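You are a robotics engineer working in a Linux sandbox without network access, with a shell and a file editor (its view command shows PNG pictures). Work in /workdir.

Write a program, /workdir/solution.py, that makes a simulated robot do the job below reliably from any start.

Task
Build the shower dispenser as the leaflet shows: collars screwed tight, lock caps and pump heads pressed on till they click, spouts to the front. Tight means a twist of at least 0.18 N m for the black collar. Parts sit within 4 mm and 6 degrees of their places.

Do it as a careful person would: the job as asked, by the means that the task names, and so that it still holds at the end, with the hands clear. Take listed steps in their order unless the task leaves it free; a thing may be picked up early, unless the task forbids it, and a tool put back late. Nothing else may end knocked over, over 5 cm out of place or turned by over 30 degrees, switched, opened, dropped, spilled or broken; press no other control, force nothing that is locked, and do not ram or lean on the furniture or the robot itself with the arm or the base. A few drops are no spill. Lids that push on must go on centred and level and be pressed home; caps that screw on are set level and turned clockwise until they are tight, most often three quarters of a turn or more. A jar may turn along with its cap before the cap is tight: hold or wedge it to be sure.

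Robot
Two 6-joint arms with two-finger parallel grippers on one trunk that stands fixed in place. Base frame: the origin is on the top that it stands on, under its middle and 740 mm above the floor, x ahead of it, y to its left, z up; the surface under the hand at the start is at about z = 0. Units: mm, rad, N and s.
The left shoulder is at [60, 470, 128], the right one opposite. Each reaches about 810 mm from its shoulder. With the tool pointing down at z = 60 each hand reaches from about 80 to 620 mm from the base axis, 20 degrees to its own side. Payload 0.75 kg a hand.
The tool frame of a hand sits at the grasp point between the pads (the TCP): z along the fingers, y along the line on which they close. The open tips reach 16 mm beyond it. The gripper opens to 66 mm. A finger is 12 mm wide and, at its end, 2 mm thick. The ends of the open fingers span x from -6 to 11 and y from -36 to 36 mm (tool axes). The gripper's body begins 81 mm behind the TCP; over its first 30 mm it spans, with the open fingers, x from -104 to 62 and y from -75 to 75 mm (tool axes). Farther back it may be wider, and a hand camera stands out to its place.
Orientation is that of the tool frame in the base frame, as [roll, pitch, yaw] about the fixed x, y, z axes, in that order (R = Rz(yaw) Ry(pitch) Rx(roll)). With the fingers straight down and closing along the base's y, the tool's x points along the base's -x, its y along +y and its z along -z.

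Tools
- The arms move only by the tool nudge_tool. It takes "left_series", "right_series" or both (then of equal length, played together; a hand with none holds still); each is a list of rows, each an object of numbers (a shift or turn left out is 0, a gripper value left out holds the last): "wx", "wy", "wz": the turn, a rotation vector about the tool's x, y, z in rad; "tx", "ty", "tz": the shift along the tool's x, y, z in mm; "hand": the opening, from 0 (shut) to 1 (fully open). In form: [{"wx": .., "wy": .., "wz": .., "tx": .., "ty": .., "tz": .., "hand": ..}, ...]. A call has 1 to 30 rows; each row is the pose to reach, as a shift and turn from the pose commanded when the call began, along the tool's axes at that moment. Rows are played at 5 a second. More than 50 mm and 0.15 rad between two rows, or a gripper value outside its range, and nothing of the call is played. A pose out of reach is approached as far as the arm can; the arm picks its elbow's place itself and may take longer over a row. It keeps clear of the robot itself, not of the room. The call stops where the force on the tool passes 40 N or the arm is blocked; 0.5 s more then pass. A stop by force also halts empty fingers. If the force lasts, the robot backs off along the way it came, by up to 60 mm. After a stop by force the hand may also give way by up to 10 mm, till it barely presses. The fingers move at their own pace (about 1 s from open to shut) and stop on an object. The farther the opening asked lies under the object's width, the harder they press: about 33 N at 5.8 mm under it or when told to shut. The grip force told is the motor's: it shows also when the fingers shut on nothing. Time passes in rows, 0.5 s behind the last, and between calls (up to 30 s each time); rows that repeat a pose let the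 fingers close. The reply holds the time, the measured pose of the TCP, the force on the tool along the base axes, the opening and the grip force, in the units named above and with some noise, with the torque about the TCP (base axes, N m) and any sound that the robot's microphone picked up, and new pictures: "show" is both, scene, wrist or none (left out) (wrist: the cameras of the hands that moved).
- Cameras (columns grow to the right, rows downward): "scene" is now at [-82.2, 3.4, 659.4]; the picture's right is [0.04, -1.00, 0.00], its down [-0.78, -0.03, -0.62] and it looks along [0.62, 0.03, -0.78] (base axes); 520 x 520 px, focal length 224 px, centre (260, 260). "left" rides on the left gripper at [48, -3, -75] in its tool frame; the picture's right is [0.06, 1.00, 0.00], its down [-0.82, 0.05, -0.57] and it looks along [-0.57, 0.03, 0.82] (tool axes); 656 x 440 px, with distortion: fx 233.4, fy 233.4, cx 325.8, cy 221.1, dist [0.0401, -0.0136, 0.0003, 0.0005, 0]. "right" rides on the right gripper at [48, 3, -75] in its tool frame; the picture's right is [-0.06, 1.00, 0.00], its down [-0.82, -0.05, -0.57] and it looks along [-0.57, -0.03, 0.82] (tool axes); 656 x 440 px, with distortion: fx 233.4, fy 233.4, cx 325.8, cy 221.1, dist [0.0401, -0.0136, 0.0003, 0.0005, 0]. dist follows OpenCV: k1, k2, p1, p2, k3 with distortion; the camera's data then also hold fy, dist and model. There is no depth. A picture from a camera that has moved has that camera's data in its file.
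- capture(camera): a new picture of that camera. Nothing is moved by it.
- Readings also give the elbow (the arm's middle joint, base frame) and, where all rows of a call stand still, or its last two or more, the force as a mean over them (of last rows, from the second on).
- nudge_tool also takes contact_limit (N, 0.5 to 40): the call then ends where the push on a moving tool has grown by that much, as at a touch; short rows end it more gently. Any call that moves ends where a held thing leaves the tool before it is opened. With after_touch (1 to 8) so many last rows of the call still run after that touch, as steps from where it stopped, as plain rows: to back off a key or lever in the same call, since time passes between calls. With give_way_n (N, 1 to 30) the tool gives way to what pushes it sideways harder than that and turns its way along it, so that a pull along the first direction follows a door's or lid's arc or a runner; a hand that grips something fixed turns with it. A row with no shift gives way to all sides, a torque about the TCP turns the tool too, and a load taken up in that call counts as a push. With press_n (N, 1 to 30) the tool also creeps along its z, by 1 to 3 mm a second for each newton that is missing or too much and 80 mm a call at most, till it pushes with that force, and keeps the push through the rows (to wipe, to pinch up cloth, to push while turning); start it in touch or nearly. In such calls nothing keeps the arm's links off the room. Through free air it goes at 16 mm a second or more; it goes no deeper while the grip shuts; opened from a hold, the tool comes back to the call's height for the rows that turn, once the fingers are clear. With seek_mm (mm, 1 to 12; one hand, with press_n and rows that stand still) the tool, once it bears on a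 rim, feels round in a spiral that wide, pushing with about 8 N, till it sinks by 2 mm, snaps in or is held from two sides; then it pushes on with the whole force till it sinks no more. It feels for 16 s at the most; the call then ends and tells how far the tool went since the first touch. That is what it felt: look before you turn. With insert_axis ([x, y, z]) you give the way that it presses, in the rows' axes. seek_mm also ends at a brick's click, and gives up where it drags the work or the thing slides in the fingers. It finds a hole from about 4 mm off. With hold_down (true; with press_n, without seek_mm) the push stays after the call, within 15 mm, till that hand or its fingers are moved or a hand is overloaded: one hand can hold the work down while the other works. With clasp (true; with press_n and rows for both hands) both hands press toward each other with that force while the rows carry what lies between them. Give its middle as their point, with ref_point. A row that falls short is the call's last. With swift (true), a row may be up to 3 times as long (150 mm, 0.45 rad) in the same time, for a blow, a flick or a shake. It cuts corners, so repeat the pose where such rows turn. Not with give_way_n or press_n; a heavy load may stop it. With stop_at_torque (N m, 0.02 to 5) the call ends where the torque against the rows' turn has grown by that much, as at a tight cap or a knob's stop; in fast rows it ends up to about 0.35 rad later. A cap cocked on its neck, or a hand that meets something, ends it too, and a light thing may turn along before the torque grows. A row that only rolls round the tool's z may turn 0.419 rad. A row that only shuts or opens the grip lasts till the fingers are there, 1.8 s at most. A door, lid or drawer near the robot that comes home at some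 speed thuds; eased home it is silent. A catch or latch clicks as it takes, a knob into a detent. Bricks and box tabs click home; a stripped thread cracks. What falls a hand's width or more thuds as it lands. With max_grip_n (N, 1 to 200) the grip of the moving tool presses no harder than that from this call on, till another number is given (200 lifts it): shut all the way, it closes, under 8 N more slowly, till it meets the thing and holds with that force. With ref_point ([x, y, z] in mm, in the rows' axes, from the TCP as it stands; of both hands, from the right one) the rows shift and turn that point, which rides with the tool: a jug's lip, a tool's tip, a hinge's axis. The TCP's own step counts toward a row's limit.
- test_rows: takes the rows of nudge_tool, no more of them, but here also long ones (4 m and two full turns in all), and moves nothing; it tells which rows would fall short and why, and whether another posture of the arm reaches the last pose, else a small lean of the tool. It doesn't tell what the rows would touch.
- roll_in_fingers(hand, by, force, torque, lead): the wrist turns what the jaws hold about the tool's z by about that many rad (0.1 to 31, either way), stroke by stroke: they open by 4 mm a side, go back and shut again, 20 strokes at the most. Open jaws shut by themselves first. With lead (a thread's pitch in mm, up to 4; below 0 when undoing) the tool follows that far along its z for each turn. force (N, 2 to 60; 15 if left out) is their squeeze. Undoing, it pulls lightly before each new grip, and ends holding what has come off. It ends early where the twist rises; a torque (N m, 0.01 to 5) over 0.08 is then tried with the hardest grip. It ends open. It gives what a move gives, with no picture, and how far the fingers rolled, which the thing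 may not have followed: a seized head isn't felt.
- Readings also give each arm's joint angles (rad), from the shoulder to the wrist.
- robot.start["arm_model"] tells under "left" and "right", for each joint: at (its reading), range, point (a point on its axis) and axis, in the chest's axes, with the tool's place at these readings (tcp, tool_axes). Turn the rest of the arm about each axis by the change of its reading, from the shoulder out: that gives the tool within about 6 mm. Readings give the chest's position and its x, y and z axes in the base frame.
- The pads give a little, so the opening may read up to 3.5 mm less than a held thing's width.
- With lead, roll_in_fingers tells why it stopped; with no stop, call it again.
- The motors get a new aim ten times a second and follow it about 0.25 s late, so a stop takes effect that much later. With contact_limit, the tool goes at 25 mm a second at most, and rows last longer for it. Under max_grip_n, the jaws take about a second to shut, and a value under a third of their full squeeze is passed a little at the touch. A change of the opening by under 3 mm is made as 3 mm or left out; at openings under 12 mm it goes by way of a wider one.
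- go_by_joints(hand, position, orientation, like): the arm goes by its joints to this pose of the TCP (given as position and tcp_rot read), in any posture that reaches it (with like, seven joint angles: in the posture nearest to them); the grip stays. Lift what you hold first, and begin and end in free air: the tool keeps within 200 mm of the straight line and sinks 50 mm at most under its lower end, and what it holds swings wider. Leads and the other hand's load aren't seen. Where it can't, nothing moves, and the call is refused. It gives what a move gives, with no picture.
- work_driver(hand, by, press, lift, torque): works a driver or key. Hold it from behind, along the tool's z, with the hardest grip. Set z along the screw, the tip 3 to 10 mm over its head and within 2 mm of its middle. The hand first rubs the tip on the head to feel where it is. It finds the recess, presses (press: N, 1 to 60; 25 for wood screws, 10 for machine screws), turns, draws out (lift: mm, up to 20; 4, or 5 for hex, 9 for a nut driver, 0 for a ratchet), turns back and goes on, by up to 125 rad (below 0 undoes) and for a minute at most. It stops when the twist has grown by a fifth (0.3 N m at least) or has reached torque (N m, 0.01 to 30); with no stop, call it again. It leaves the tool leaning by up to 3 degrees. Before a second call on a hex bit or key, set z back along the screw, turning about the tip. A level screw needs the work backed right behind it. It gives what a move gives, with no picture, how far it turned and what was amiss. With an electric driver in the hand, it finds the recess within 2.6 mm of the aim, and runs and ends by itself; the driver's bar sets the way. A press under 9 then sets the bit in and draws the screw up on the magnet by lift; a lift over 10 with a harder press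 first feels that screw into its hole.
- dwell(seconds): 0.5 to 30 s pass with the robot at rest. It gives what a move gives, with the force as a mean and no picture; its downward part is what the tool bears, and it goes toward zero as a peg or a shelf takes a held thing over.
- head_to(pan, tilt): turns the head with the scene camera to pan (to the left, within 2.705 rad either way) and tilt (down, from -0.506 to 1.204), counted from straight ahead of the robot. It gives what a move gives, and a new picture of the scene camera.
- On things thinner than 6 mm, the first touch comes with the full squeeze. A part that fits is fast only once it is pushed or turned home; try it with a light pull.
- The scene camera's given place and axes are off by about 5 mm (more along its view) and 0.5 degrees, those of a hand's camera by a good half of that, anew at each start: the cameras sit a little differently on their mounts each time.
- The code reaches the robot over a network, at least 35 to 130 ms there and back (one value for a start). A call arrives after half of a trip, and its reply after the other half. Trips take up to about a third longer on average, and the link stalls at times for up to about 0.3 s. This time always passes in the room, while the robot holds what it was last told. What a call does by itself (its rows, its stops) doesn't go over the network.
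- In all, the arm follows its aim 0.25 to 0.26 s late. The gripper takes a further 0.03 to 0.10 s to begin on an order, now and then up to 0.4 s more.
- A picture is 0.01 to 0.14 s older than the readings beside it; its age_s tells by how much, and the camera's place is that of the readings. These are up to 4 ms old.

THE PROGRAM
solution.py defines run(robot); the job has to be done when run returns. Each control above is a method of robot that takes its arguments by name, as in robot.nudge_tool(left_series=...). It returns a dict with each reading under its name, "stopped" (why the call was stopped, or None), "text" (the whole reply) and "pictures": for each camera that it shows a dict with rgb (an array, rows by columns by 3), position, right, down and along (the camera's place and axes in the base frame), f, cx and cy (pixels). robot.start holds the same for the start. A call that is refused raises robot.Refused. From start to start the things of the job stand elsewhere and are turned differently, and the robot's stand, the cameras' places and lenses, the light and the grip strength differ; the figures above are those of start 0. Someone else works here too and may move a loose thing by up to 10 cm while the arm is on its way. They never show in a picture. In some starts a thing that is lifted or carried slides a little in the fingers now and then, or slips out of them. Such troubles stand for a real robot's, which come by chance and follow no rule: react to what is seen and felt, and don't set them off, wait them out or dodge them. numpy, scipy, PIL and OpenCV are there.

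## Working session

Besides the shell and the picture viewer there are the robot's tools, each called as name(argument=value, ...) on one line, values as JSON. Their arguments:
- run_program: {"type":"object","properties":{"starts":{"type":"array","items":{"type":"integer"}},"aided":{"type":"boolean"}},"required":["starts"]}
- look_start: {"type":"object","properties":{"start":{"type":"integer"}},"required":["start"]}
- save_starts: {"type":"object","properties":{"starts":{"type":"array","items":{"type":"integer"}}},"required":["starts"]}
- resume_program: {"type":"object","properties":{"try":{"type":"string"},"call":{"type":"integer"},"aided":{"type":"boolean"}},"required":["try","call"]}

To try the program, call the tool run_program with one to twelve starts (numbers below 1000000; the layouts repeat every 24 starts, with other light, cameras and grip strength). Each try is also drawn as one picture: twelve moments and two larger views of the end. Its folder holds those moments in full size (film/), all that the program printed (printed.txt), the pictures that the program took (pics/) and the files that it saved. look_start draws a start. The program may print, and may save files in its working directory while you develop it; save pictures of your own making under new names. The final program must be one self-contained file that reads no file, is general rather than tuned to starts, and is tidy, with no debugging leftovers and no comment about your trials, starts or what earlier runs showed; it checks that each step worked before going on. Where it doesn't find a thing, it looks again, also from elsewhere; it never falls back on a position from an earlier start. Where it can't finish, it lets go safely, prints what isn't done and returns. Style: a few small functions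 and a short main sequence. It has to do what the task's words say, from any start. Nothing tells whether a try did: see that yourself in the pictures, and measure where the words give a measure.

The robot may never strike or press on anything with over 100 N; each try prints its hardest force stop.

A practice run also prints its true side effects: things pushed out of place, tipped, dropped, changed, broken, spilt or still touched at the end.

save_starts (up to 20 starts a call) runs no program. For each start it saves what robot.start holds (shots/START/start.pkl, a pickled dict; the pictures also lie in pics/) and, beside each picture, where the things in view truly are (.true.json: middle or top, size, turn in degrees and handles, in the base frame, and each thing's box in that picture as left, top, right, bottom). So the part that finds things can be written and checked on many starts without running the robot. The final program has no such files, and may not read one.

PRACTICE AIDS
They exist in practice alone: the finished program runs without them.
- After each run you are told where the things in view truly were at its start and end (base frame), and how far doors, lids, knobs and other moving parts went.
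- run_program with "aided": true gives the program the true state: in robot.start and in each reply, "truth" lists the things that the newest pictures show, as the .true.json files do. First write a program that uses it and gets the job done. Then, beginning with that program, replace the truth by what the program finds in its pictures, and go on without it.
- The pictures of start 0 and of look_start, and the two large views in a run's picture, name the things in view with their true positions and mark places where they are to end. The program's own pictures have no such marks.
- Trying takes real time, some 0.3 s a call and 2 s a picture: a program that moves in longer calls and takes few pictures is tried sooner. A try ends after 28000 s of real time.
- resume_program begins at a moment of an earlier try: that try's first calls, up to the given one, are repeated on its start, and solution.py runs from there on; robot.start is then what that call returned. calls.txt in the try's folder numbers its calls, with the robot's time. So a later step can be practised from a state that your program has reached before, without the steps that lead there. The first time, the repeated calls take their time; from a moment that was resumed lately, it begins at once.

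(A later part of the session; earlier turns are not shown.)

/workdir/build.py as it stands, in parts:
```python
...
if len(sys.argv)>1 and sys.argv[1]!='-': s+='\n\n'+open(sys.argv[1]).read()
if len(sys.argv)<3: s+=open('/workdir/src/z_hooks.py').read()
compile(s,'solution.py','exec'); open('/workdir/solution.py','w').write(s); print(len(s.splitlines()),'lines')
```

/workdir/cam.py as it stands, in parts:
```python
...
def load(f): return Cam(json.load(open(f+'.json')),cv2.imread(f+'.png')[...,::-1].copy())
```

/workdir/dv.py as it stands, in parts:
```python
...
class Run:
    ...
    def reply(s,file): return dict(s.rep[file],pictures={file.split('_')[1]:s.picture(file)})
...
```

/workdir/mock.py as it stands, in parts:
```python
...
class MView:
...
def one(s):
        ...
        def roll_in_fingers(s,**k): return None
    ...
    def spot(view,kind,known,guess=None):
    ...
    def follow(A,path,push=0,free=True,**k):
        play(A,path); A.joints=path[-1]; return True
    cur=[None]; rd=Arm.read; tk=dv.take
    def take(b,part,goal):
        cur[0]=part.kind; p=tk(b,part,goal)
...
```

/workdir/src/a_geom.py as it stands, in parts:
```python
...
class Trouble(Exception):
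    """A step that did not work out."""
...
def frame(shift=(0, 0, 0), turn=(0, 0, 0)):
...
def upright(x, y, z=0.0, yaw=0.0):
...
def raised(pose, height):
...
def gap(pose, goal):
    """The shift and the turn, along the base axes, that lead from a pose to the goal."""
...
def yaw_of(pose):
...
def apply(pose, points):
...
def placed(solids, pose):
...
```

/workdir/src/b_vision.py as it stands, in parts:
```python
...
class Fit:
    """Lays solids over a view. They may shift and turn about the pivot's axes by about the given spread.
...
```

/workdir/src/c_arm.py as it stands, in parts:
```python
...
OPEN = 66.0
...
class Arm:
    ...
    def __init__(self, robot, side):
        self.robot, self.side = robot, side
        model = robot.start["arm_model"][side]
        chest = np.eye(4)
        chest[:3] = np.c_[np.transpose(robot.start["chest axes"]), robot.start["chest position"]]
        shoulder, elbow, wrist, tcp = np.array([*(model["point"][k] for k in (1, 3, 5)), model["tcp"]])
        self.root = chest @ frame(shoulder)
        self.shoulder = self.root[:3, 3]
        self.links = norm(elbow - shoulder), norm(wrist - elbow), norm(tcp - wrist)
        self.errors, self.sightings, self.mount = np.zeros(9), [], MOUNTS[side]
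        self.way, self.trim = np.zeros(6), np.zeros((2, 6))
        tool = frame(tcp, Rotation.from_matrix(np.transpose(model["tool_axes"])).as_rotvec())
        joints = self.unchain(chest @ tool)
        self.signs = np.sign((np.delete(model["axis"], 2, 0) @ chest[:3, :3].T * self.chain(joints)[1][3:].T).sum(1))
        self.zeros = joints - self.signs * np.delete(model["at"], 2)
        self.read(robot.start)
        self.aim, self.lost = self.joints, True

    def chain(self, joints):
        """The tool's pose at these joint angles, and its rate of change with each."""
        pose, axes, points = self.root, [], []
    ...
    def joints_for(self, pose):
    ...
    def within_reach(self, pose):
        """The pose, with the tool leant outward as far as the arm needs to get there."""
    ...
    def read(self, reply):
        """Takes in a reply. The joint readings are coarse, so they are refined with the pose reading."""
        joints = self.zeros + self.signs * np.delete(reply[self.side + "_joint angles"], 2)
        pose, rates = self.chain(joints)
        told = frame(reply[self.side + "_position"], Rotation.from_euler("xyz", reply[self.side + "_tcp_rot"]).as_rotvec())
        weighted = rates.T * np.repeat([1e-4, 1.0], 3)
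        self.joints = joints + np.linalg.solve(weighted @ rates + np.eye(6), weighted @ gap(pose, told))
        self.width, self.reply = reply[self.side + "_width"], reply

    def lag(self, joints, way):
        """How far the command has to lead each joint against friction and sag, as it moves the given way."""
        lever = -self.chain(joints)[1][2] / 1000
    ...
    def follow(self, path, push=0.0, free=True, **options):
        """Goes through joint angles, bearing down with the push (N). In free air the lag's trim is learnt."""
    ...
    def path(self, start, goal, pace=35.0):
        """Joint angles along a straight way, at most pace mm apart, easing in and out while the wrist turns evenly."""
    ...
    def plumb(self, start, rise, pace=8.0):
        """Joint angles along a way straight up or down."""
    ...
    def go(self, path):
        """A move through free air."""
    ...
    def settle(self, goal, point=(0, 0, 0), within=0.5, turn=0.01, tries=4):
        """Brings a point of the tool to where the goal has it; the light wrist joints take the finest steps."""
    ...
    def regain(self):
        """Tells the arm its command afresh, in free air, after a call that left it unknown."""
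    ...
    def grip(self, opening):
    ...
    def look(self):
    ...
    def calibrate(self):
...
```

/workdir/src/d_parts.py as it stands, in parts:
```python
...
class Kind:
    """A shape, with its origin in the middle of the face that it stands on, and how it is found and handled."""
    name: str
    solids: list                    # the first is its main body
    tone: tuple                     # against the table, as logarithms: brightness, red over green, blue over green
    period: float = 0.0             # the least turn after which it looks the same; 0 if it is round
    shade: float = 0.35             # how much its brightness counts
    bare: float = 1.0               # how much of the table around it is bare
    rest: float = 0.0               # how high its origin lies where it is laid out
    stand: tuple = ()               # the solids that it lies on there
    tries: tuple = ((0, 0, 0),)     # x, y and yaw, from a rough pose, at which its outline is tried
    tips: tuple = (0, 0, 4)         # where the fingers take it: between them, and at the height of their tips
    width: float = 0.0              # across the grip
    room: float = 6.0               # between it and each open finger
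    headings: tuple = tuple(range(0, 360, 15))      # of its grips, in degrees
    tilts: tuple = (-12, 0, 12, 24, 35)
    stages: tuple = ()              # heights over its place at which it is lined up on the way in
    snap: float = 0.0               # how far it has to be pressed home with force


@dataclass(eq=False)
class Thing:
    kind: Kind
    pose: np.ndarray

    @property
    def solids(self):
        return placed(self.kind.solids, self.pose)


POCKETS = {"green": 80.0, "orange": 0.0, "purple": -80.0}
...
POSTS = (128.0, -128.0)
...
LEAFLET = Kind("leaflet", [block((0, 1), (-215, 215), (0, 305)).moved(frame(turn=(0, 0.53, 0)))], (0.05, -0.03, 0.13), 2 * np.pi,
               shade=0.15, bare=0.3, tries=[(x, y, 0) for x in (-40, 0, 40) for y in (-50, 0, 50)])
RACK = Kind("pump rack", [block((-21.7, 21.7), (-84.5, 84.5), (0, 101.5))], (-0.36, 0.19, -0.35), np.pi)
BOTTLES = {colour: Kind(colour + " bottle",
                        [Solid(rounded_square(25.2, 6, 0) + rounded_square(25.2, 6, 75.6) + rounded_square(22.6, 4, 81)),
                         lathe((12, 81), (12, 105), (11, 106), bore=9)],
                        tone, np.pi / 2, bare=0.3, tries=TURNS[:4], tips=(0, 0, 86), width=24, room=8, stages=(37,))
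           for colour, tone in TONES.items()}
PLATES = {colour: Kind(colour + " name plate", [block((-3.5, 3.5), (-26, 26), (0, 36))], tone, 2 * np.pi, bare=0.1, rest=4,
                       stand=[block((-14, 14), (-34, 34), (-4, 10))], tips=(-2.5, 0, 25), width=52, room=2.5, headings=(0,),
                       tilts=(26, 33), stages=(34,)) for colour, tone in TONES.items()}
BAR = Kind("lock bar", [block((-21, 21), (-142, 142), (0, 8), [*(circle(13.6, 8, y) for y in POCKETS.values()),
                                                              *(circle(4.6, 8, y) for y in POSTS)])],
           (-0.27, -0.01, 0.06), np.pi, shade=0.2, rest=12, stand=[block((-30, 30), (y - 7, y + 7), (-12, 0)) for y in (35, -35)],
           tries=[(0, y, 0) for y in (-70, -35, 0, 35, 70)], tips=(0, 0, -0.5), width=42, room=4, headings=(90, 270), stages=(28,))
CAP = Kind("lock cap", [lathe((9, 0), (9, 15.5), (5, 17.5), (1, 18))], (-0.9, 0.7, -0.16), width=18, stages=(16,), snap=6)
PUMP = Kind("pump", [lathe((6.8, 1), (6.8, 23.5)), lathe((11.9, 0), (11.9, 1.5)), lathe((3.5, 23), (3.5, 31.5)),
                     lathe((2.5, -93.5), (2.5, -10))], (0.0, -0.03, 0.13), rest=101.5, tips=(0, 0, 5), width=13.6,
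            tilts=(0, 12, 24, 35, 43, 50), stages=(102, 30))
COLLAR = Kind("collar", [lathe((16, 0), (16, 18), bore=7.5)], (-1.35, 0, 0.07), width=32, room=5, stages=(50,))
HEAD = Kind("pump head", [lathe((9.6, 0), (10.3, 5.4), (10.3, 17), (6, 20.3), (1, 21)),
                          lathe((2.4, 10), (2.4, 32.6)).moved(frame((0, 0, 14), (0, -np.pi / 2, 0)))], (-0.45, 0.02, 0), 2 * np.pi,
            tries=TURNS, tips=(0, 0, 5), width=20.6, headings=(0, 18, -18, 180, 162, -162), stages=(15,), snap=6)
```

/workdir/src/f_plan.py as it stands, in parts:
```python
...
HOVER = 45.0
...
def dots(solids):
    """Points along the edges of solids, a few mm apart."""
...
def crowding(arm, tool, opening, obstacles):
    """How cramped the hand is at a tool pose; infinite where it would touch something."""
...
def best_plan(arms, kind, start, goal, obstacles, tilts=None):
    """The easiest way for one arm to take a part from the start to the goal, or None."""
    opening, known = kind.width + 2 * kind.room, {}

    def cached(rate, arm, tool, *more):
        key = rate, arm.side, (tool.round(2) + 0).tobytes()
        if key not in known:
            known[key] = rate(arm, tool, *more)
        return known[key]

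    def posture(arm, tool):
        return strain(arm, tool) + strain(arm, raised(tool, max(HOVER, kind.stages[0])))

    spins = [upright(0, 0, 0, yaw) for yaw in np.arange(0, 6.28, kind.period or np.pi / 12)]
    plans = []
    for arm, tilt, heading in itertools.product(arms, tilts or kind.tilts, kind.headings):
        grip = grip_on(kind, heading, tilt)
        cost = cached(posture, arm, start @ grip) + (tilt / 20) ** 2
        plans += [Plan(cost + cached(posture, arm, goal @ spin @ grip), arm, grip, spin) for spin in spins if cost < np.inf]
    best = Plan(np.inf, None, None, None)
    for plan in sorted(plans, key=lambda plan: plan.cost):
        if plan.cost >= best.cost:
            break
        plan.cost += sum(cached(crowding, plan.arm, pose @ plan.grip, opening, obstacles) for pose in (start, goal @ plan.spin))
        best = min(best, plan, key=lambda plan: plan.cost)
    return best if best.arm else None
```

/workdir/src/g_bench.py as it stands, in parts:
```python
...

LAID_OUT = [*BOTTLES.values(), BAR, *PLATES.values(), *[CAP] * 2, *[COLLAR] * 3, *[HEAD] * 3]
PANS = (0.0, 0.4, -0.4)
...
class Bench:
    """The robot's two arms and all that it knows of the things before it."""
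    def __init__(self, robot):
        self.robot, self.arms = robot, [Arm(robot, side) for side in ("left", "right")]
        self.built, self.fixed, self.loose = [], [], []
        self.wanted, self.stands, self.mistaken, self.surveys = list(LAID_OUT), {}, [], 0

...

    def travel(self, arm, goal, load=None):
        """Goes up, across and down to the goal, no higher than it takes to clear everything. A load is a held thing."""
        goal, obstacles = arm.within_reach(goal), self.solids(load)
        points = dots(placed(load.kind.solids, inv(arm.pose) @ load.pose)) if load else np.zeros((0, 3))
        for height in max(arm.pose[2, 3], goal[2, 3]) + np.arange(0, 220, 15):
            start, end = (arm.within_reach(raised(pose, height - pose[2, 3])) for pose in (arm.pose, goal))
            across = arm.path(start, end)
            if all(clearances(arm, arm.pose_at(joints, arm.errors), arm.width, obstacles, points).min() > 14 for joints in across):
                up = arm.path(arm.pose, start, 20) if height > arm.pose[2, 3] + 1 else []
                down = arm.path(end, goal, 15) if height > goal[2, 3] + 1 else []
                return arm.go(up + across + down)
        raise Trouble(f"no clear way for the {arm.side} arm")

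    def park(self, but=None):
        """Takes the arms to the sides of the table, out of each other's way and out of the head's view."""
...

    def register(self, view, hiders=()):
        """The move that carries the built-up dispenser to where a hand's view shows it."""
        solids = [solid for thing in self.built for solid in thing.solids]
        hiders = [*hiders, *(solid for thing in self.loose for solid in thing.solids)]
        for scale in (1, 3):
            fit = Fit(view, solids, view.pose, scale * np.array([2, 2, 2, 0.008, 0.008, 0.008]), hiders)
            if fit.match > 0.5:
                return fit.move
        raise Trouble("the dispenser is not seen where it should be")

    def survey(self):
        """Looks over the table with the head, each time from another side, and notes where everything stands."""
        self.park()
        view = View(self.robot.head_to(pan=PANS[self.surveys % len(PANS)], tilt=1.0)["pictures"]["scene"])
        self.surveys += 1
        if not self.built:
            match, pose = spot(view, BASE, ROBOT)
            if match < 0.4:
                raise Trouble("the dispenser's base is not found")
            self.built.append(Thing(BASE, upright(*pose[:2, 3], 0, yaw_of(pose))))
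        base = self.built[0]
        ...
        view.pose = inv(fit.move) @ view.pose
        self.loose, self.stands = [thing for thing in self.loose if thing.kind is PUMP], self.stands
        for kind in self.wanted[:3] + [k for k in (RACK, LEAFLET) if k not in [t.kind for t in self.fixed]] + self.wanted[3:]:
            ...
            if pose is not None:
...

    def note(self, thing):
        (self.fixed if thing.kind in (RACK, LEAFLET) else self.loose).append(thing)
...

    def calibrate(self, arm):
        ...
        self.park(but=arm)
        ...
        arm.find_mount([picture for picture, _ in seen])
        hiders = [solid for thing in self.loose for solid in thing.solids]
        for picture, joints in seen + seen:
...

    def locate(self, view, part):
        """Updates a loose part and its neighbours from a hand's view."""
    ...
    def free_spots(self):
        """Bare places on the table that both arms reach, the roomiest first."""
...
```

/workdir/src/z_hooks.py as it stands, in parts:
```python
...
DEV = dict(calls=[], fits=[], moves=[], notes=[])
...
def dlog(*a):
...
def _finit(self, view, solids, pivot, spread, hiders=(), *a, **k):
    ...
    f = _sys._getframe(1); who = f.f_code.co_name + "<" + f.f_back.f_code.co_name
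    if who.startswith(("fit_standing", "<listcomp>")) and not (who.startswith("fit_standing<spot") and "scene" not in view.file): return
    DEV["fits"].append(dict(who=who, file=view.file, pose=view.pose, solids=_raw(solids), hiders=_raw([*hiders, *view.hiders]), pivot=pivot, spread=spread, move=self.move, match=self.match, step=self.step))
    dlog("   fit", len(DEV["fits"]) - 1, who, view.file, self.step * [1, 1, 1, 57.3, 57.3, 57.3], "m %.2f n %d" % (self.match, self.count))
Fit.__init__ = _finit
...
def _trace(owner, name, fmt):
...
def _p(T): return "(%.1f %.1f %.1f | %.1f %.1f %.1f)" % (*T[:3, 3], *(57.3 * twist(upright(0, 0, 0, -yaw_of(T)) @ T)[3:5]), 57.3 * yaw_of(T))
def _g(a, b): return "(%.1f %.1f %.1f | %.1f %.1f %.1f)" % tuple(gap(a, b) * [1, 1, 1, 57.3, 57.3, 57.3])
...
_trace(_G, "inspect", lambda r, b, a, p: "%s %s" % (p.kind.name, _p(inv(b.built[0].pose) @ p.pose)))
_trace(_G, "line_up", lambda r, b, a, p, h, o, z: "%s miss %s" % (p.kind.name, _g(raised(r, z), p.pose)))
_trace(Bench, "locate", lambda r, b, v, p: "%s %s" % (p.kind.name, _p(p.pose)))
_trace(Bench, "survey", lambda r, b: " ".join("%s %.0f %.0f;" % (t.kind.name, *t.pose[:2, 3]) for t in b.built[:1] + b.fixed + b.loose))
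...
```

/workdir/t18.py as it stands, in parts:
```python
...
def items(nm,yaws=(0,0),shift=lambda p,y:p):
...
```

View /workdir/runs/009_start1/film.png

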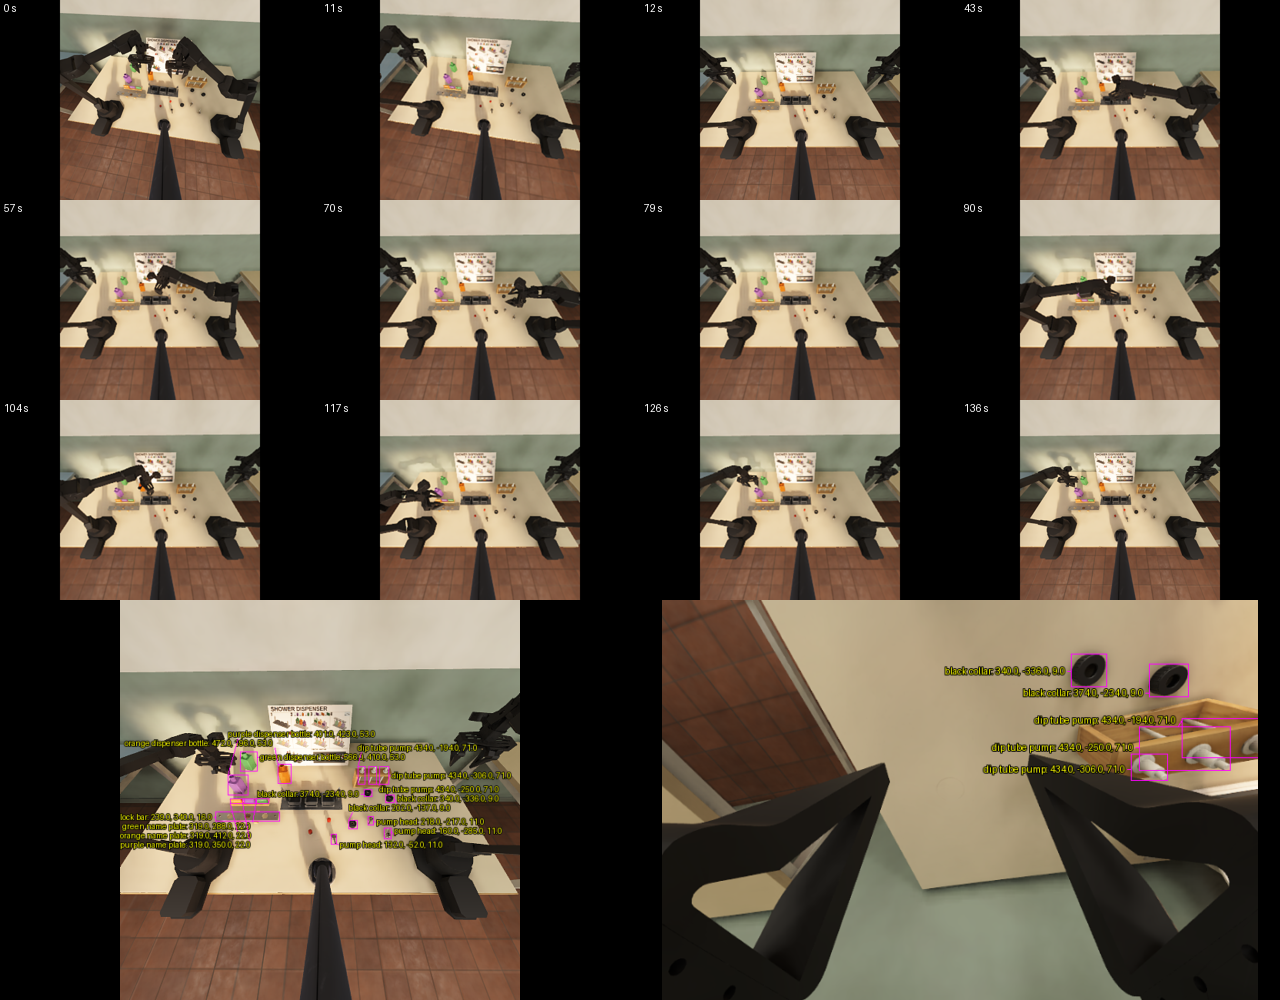

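```bash
cd /workdir && python3 - <<'EOF'
s=open('src/g_bench.py').read()
s=s.replace("self.wanted, self.stands, self.mistaken, self.surveys = list(LAID_OUT), {}, [], 0","self.stands, self.mistaken, self.surveys = {}, [], 0")
s=s.replace('''LAID_OUT = [*BOTTLES.values(), BAR, *PLATES.values(), *[CAP] * 2, *[COLLAR] * 3, *[HEAD] * 3]''','''LAID_OUT = [*BOTTLES.values(), RACK, LEAFLET, BAR, *PLATES.values(), *[CAP] * 2, *[COLLAR] * 3, *[HEAD] * 3]''')
old=s[s.index("        self.loose, self.stands = [thing"):s.index("    def note(")]
s=s.replace(old,'''        self.loose = [thing for thing in self.loose if thing.kind is PUMP]
        for kind in LAID_OUT:
            if sum(thing.kind is kind for thing in self.built + self.fixed + self.loose) < LAID_OUT.count(kind):
                match, pose = spot(view, kind, self.solids() + self.mistaken)
                if pose is not None:
                    self.note(Thing(kind, pose))

''')
s=s.replace('''    def register(self, view, hiders=()):''','''    def register(self, view):''').replace('''        hiders = [*hiders, *(solid for thing in self.loose for solid in thing.solids)]''','''        hiders = [solid for thing in self.loose for solid in thing.solids]''')
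open('src/g_bench.py','w').write(s)
s=open('src/c_arm.py').read()
s=s.replace("        self.aim, self.lost = self.joints, True\n\n    def chain","        self.aim, self.lost = self.joints, True\n        self.load, self.held = None, np.eye(4)\n\n    def chain")
s=s.replace('''        self.width, self.reply = reply[self.side + "_width"], reply
''','''        self.width, self.reply = reply[self.side + "_width"], reply
        if self.load:
            self.load.pose = self.pose @ self.held
''').replace("        self.read(robot.start)\n        self.aim, self.lost = self.joints, True\n        self.load, self.held = None, np.eye(4)\n","        self.load, self.held = None, np.eye(4)\n        self.read(robot.start)\n        self.aim, self.lost = self.joints, True\n")
s=s.replace('''                self.aim, self.lost = self.joints, True
                return False''','''                self.aim, self.lost = self.joints, True
                if self.load and self.width < self.load.kind.width - 6:
                    raise Trouble(f"the {self.load.kind.name} slipped out of the fingers")
                return False''')
open('src/c_arm.py','w').write(s)
s=open('src/g_bench.py').read()
s=s.replace('''    def travel(self, arm, goal, load=None):
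        """Goes up, across and down to the goal, no higher than it takes to clear everything. A load is a held thing."""
        goal, obstacles = arm.within_reach(goal), self.solids(load)
        points = dots(placed(load.kind.solids, inv(arm.pose) @ load.pose)) if load else np.zeros((0, 3))
''','''    def travel(self, arm, goal):
        """Goes up, across and down to the goal, no higher than it takes for the hand and its load to clear everything."""
        goal, obstacles = arm.within_reach(goal), self.solids(arm.load)
        points = dots(placed(arm.load.kind.solids, arm.held)) if arm.load else np.zeros((0, 3))
''')
open('src/g_bench.py','w').write(s)
s=open('src/z_hooks.py').read()
s=s.replace('''    if who.startswith(("fit_standing", "<listcomp>")) and not (who.startswith("fit_standing<spot") and "scene" not in view.file): return
''','''    if who.startswith(("fit_standing", "<listcomp>", "find_mount")) and not (who.startswith("fit_standing<spot") and "scene" not in view.file and "fit" in f.f_locals): return
''').replace('''    dlog("   fit",''','''    if not who.startswith(("fit_standing", "calibrate")): dlog("   fit",''')
s=s.replace('''_trace(Bench, "locate", lambda r, b, v, p: "%s %s" % (p.kind.name, _p(p.pose)))''','''_trace(Bench, "locate", lambda r, b, v, p: "%s %s %s" % (p.kind.name, _p(p.pose), [(i, round(f["match"], 2)) for i, f in enumerate(DEV["fits"]) if f["file"] == v.file]))
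_trace(_G, "recover", lambda r, *a: "")
_trace(_G, "move_part", lambda r, *a: "")''')
open('src/z_hooks.py','w').write(s)
EOF
cat > src/h_job.py <<'EOF'


# ---------------------------------------------------------------- handling parts

def take(bench, part, goal):
    """Looks at a part till its pose is sure, grips it in a way that suits the goal, and lifts it."""
    kind = part.kind
    for _ in range(5):
        plan = best_plan(bench.arms, kind, part.pose, goal, bench.solids(part))
        if plan is None:
            return None
        arm, before = plan.arm, part.pose
        bench.park(but=arm)
        bench.travel(arm, raised(part.pose @ plan.grip, HOVER))
        bench.locate(arm.look(), part)
        change, tool = gap(before, part.pose), part.pose @ plan.grip
        if norm(change[:3]) < 8 and norm(change[3:]) < 0.15 and crowding(arm, tool, kind.opening, bench.solids(part)) < np.inf:
            break
    else:
        raise Trouble(f"the {kind.name} does not keep still")
    reach_for(arm, kind, tool)
    arm.grip(0)
    if not kind.width - 4.5 < arm.width < kind.width + 2:
        raise Trouble(f"the fingers did not close on the {kind.name}")
    if kind.stand and part.pose[2, 3] > kind.rest / 2:
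        bench.stands[kind] = placed(kind.stand, part.pose)
    part.source = part.pose
    arm.load, arm.held = part, inv(arm.pose) @ part.pose
    arm.held[1, 3] -= apply(arm.held, kind.tips)[1]
    arm.go(arm.plumb(arm.pose, kind.stages[0]))
    return plan


def reach_for(arm, kind, tool):
    """From above a part, lowers the opened fingers around it."""
    above = raised(tool, kind.top - kind.tips[2] + 3)
    arm.grip(kind.opening)
    arm.go(arm.path(arm.pose, above, 10))
    arm.settle(above, (0, 0, 10), within=0.7, turn=0.02)
    arm.go(arm.plumb(above, tool[2, 3] - above[2, 3], 5))
    arm.settle(tool, (0, 0, 10), within=0.5, turn=0.02, tries=2)


def let_go(arm, kind):
    """Eases off, opens the fingers and rises clear."""
    arm.load = None
    arm.follow([arm.joints] * 2, free=False)
    arm.grip(kind.opening)
    arm.go(arm.plumb(arm.pose, HOVER))
    arm.regain()
    arm.grip(OPEN)


def in_hand(arm, view):
    """Updates the pose of the held part, which may have slid between the pads, from the hand's view."""
    part, across, axis = arm.load, arm.pose[:3, 1], arm.load.pose[:3, 2]
    pivot = frame(apply(arm.pose, (2, 0, 9)), Rotation.from_matrix(np.c_[np.cross(across, axis), across, axis]).as_rotvec())
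    spin = 0.04 if part.kind.period and len(part.kind.headings) > 2 else 0.003
    for scale in (1, 2.5):
        fit = Fit(view, part.solids, pivot, np.array([1.2 * scale, 0.25, 1.2 * scale, 0.003, 0.025 * scale, spin * scale]))
        if fit.match > 0.5:
            part.pose = fit.move @ part.pose
            arm.held = inv(arm.pose) @ part.pose
            return


def line_up(bench, arm, host, offset, height):
    """Brings the held part to a height right over its place, going by the hand's view; gives the tool's pose at that place."""
    part = arm.load
    for _ in range(3):
        view = arm.look()
        in_hand(arm, view)
        goal = bench.register(view) @ host.pose @ offset if host else offset
        miss = gap(part.pose, raised(goal, height))
        arm.settle(raised(goal, height) @ inv(arm.held), arm.held[:3, 3], within=0.4, turn=0.008)
        if norm(miss[:2]) < 2.5 and norm(miss[3:]) < 0.04:
            break
    return goal @ inv(arm.held)


def lower(arm, tool, floor, push):
    """Sinks in short steps toward a height over the tool pose, and gives the height at which the tool stands then."""
    height = arm.pose[2, 3] - tool[2, 3]
    while height > floor + 0.7:
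        aim = max(height - 6, floor)
        done = arm.follow([arm.joints_for(raised(tool, h)) for h in np.linspace(height, aim, 4)[1:]], push, free=False)
        before, height = height, arm.pose[2, 3] - tool[2, 3]
        if not done or before - height < 1:
            break
    return height


def press(arm, tool, force):
    """Bears down with a growing force; gives the height left over the tool pose."""
    for push in np.linspace(0, force, 4)[1:]:
        here = raised(tool, arm.pose[2, 3] - tool[2, 3])
        if not arm.follow([arm.joints_for(here)] * 3, push, free=False):
            break
    return arm.pose[2, 3] - tool[2, 3]


def put(bench, arm, host, offset):
    """Sets the held part into its place at an offset from the host, or with no host onto the table, and lets go."""
    part, kind = arm.load, arm.load.kind
    stages = kind.stages if host or offset[2, 3] > 3 else (12,)
    goal = host.pose @ offset if host else offset
    bench.travel(arm, raised(goal, stages[0]) @ inv(arm.held))
    for attempt in range(3):
        for height, floor in zip(stages, [*stages[1:], -2]):
            tool = line_up(bench, arm, host, offset, height)
            left = lower(arm, tool, floor, 0 if floor > 0 else 2)
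        if host and kind.snap and left < kind.snap + 2:
            left = press(arm, tool, 30)
        if left < (7 if kind is COLLAR else 3):
            let_go(arm, kind)
            part.pose = raised(goal, max(left, 0) * (kind is COLLAR))
            return
        arm.follow(arm.plumb(arm.pose, stages[0] - left), free=False)
        arm.regain()
    raise Trouble(f"the {kind.name} does not go into its place")


def inspect(bench, arm, part):
    """Updates the pose of a part on the dispenser from a look by the hand."""
    view = arm.look()
    move = bench.register(view)
    view.pose, view.hiders = inv(move) @ view.pose, placed(view.hiders, inv(move))
    fit = Fit(view, part.solids, part.pose, (1, 1, 1.5, 0.01, 0.01, 0.04 if part.kind.period else 1e-4), bench.solids(part))
    part.pose = fit.move @ part.pose
    return move


def screw(bench, collar):
    """Turns a collar that sits on its neck until it is tight."""
    plan = best_plan(bench.arms, COLLAR, collar.pose, collar.pose, bench.solids(collar), tilts=(0,))
    arm = plan.arm
    bench.park(but=arm)
    bench.travel(arm, raised(collar.pose @ plan.grip, HOVER))
    move = inspect(bench, arm, collar)
    reach_for(arm, COLLAR, move @ upright(*collar.pose[:3, 3], yaw_of(collar.pose)) @ plan.grip)
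    arm.read(bench.robot.roll_in_fingers(hand=arm.side, by=12, force=20, torque=0.3, lead=3))
    arm.aim, arm.lost = arm.joints, True
    arm.follow(arm.plumb(arm.pose, HOVER))
    arm.regain()
    arm.grip(OPEN)
    inspect(bench, arm, collar)


def recover(bench, part):
    """After a mishap, sets down what a hand still holds, and brings the hands clear."""
    for arm in bench.arms:
        if arm.load and arm.width > part.kind.width - 6:
            put(bench, arm, None, part.source)
        elif arm.load:
            arm.load = None
            fell_back = norm(gap(part.source, part.pose)[:2]) < 10
            part.pose = part.source if fell_back else upright(*part.pose[:2, 3], 0, yaw_of(part.pose))
        if arm.width < OPEN - 3:
            let_go(arm, part.kind)
        arm.regain()


def move_part(bench, part, host, offset):
    """Takes a part to its place, or else to a spot on the table from which the next grip can; tells which it was."""
    plan = take(bench, part, host.pose @ offset)
    if plan:
        put(bench, plan.arm, host, offset @ plan.spin)
        inspect(bench, plan.arm, part)
        return True
    for x, y in bench.free_spots():
        plan = take(bench, part, upright(x, y))
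        if plan:
            put(bench, plan.arm, None, upright(x, y) @ plan.spin)
            return False
    raise Trouble(f"no hand can get at the {part.kind.name}")


def install(bench, kind, host, offset):
    """Puts a part of the kind in its place at an offset from the host, trying anew after a mishap."""
    goal, trouble = host.pose @ offset, f"the {kind.name} is not found"
    for _ in range(7):
        parts = [thing for thing in bench.loose if thing.kind is kind]
        if not parts:
            bench.survey()
            continue
        part = min(parts, key=lambda thing: norm(gap(thing.pose, goal)[:2]))
        try:
            if move_part(bench, part, host, offset):
                bench.loose.remove(part)
                bench.built.append(part)
                return part
        except Trouble as mishap:
            trouble = mishap
            recover(bench, part)
    raise Trouble(trouble)


def build(bench):
    bench.survey()
    for arm in reversed(bench.arms):
        bench.calibrate(arm)
    base = bench.built[0]
    bottles = [install(bench, BOTTLES[colour], base, upright(0, y, 5)) for colour, y in reversed(POCKETS.items())]
    for colour, y in POCKETS.items():
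        install(bench, PLATES[colour], base, upright(-34.6, y, 5))
    install(bench, BAR, base, upright(0, 0, 88.5))
    for y in POSTS:
        install(bench, CAP, base, upright(0, y, 96.5))
    pumps = [install(bench, PUMP, bottle, upright(0, 0, 106)) for bottle in reversed(bottles)]
    for pump in pumps:
        screw(bench, install(bench, COLLAR, pump, upright(0, 0, -13.5)))
    for pump in pumps:
        install(bench, HEAD, pump, upright(0, 0, 23.5, yaw_of(base.pose) - yaw_of(pump.pose)))


def run(robot):
    bench = Bench(robot)
    build(bench)
    bench.park()
EOF
python3 - <<'EOF'
s=open('/workdir/src/d_parts.py').read()
s=s.replace('''pressed home with force

''','''pressed home with force

    @property
    def opening(self):
        return self.width + 2 * self.room

    @property
    def top(self):
        return max(solid.points[:, 2].max() for solid in self.solids)

''',1).replace("    pose: np.ndarray\n","    pose: np.ndarray\n    source: np.ndarray = None       # where it was last picked up\n")
open('/workdir/src/d_parts.py','w').write(s)
s=open('/workdir/src/f_plan.py').read()
s=s.replace("opening, known = kind.width + 2 * kind.room, {}","known = {}").replace("pose @ plan.grip, opening, obstacles","pose @ plan.grip, kind.opening, obstacles")
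open('/workdir/src/f_plan.py','w').write(s)
s=open('/workdir/src/z_hooks.py').read()
s=s.replace('''lambda r, b, a, p, h, o, z: "%s miss %s" % (p.kind.name, _g(raised(r, z), p.pose))''','''lambda r, b, a, h, o, z: "miss %s" % _g(raised(r, z), a.pose)''')
open('/workdir/src/z_hooks.py','w').write(s)
s=open('/workdir/mock.py').read()
s=s.replace("A.joints=path[-1]; return True","A.joints=path[-1]\n        if A.load: A.load.pose=A.pose@A.held\n        return True")
open('/workdir/mock.py','w').write(s)
EOF
export OMP_NUM_THREADS=1 OPENBLAS_NUM_THREADS=1; python3 mock.py 2 7; python3 build.py
```

```text
7 14s [485, 3186] boL12:1 boL0:0 boL0:0 plL33:14 plL33:13 plL33:10 baL0:3 caL0:2 caR0:2 puR43:9 puR24:5 puR12:3 coL24:4 coR24:4 coR12:2 heR0:1> heL0:1 heR24:6 heR12:1
2 17s [551, 3692] boR0:0 boL12:0> boR0:0 boL35:4 plR33:14 plL26:8> plL26:6> plR33:12 plL26:5> plL26:6> plR33:12 baR12:3 caR12:2 caR0:2 puR0:3 puR0:3 puR0:3 coR24:6 coR0:2 coR0:2 heR12:4 heR12:3 heR0:0
1164 lines
```

run_program(starts=[1,6], aided=true)

```text
start 1: the program ran to its end; ended at 812 s after 475 calls; force stops 0; side effects: none; picture: runs/010_start1/film.png
truly, at the start (base frame, mm): green dispenser bottle middle [566.0, 410.0, 53.0], turned 161.0 degrees; green name plate middle [319.0, 288.0, 22.0], turned -90.0 degrees; dip tube pump middle [434.0, -194.0, 71.0], turned -90.0 degrees; orange dispenser bottle middle [472.0, 196.0, 53.0], turned -82.0 degrees; orange name plate middle [319.0, 412.0, 22.0], turned -90.0 degrees; dip tube pump middle [434.0, -250.0, 71.0], turned -90.0 degrees; purple dispenser bottle middle [399.0, 421.0, 53.0], turned 151.0 degrees; purple name plate middle [319.0, 350.0, 22.0], turned -90.0 degrees; dip tube pump middle [434.0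, -306.0, 71.0], turned -90.0 degrees; lock bar middle [239.0, 340.0, 16.0], turned -90.0 degrees; black collar middle [202.0, -137.0, 9.0], turned -31.0 degrees; pump head middle [132.0, -52.0, 11.0], turned -79.0 degrees; black collar middle [374.0, -234.0, 9.0], turned 18.0 degrees; pump head middle [218.0, -217.0, 11.0], turned -115.0 degrees; black collar middle [340.0, -336.0, 9.0], turned -160.0 degrees; pump head middle [160.0, -285.0, 11.0], turned 71.0 degrees
truly, at the end (base frame, mm): green dispenser bottle middle [334.0, 130.0, 59.0], turned 90.0 degrees; green name plate middle [319.0, 284.0, 22.0], turned -89.0 degrees; dip tube pump middle [434.0, -194.0, 71.0], turned -90.0 degrees; orange dispenser bottle middle [334.0, 50.0, 59.0], turned -90.0 degrees; orange name plate middle [319.0, 412.0, 22.0], turned -90.0 degrees; dip tube pump middle [434.0, -250.0, 71.0], turned -90.0 degrees; purple dispenser bottle middle [334.0, -30.0, 59.0], turned 91.0 degrees; purple name plate middle [319.0, 350.0, 22.0], turned -90.0 degrees; dip tube pump middle [434.0, -306.0, 71.0], turned -90.0 degrees; lock bar middle [239.0, 340.0, 16.0], turned -90.0 degrees; black collar middle [202.0, -137.0, 9.0], turned -31.0 degrees; pump head middle [132.0, -52.0, 11.0], turned -79.0 degrees; black collar middle [374.0, -234.0, 9.0], turned 18.0 degrees; pump head middle [218.0, -217.0, 11.0], turned -115.0 degrees; black collar middle [340.0, -336.0, 9.0], turned -160.0 degrees; pump head middle [160.0, -285.0, 11.0], turned 71.0 degrees
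le "solution.py", line 1077, in build
    install(bench, PLATES[colour], base, upright(-34.6, y, 5))
    ~~~~~~~^^^^^^^^^^^^^^^^^^^^^^^^^^^^^^^^^^^^^^^^^^^^^^^^^^^
  File "solution.py", line 1067, in install
    raise Trouble(trouble)
<run_path>.Trouble: the dispenser is not seen where it should be

start 6: the program ran to its end; ended at 345 s after 171 calls; force stops 0; side effects: none; picture: runs/010_start6/film.png
truly, at the start (base frame, mm): green dispenser bottle middle [454.0, 4.0, 53.0], turned 171.0 degrees; green name plate middle [319.0, 238.0, 22.0], turned -90.0 degrees; dip tube pump middle [434.0, -244.0, 71.0], turned -90.0 degrees; orange dispenser bottle middle [453.0, 116.0, 53.0], turned 57.0 degrees; orange name plate middle [319.0, 362.0, 22.0], turned -90.0 degrees; dip tube pump middle [434.0, -300.0, 71.0], turned -90.0 degrees; purple dispenser bottle middle [428.0, 344.0, 53.0], turned 121.0 degrees; purple name plate middle [319.0, 300.0, 22.0], turned -90.0 degrees; dip tube pump middle [434.0, -356.0, 71.0], turned -90.0 degrees; lock bar middle [239.0, 290.0, 16.0], turned -90.0 degrees; black collar middle [356.0, -200.0, 9.0], turned -96.0 degrees; pump head middle [197.0, -264.0, 11.0], turned -88.0 degrees; black collar middle [331.0, -294.0, 9.0], turned 0.0 degrees; pump head middle [131.0, -197.0, 11.0], turned -134.0 degrees; black collar middle [315.0, -373.0, 9.0], turned -75.0 degrees; pump head middle [177.0, -369.0, 11.0], turned -58.0 degrees
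truly, at the end (base frame, mm): green dispenser bottle middle [334.0, 80.0, 59.0], turned 180.0 degrees; green name plate middle [319.0, 238.0, 22.0], turned -90.0 degrees; dip tube pump middle [434.0, -244.0, 71.0], turned -90.0 degrees; orange dispenser bottle middle [334.0, 0.0, 59.0], turned -1.0 degrees; orange name plate middle [319.0, 362.0, 22.0], turned -90.0 degrees; dip tube pump middle [434.0, -300.0, 71.0], turned -90.0 degrees; purple dispenser bottle middle [334.0, -80.0, 59.0], turned 92.0 degrees; purple name plate middle [319.0, 300.0, 22.0], turned -90.0 degrees; dip tube pump middle [434.0, -356.0, 71.0], turned -90.0 degrees; lock bar middle [239.0, 290.0, 16.0], turned -90.0 degrees; black collar middle [356.0, -200.0, 9.0], turned -96.0 degrees; pump head middle [197.0, -264.0, 11.0], turned -88.0 degrees; black collar middle [331.0, -294.0, 9.0], turned 0.0 degrees; pump head middle [131.0, -197.0, 11.0], turned -134.0 degrees; black collar middle [315.0, -373.0, 9.0], turned -75.0 degrees; pump head middle [177.0, -369.0, 11.0], turned -58.0 degrees

  File "solution.py", line 1077, in build
    install(bench, PLATES[colour], base, upright(-34.6, y, 5))
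    ~~~~~~~^^^^^^^^^^^^^^^^^^^^^^^^^^^^^^^^^^^^^^^^^^^^^^^^^^^
  File "solution.py", line 1067, in install
    raise Trouble(trouble)
<run_path>.Trouble: no hand can get at the green name plate
```

```bash
cd /workdir && ls && ls runs | tail -20 && wc -l src/*.py
```

```text
baseV.pkl
baseV2.pkl
baseV3.pkl
bm.py
body.py
build.py
calG.pkl
cam.py
crop.py
dims.py
dv.py
ev.py
fingG.pkl
fingV.pkl
kin.py
lib0.py
mock.py
mont.py
pics
runs
shots
show.py
solution.py
src
start0
t1.py
t10.py
t11.py
t12.py
t13.py
t14.py
t15.py
t16.py
t17.py
t18.py
t19.py
t2.py
t20.py
t21.py
t22.py
t23.py
t24.py
t25.py
t3.py
t4.py
t5.py
t6.py
t7.py
t8.py
t9.py
tab.py
v
x1.py
z.py
002_start1
004_start0
005_start0
005_start6
006_start0
006_start18
006_start6
008_start22
008_start4
009_start1
010_start1
010_start6
  127 src/a_geom.py
  138 src/b_vision.py
  232 src/c_arm.py
   78 src/d_parts.py
   87 src/e_find.py
   88 src/f_plan.py
  122 src/g_bench.py
  219 src/h_job.py
   73 src/z_hooks.py
 1164 total
```

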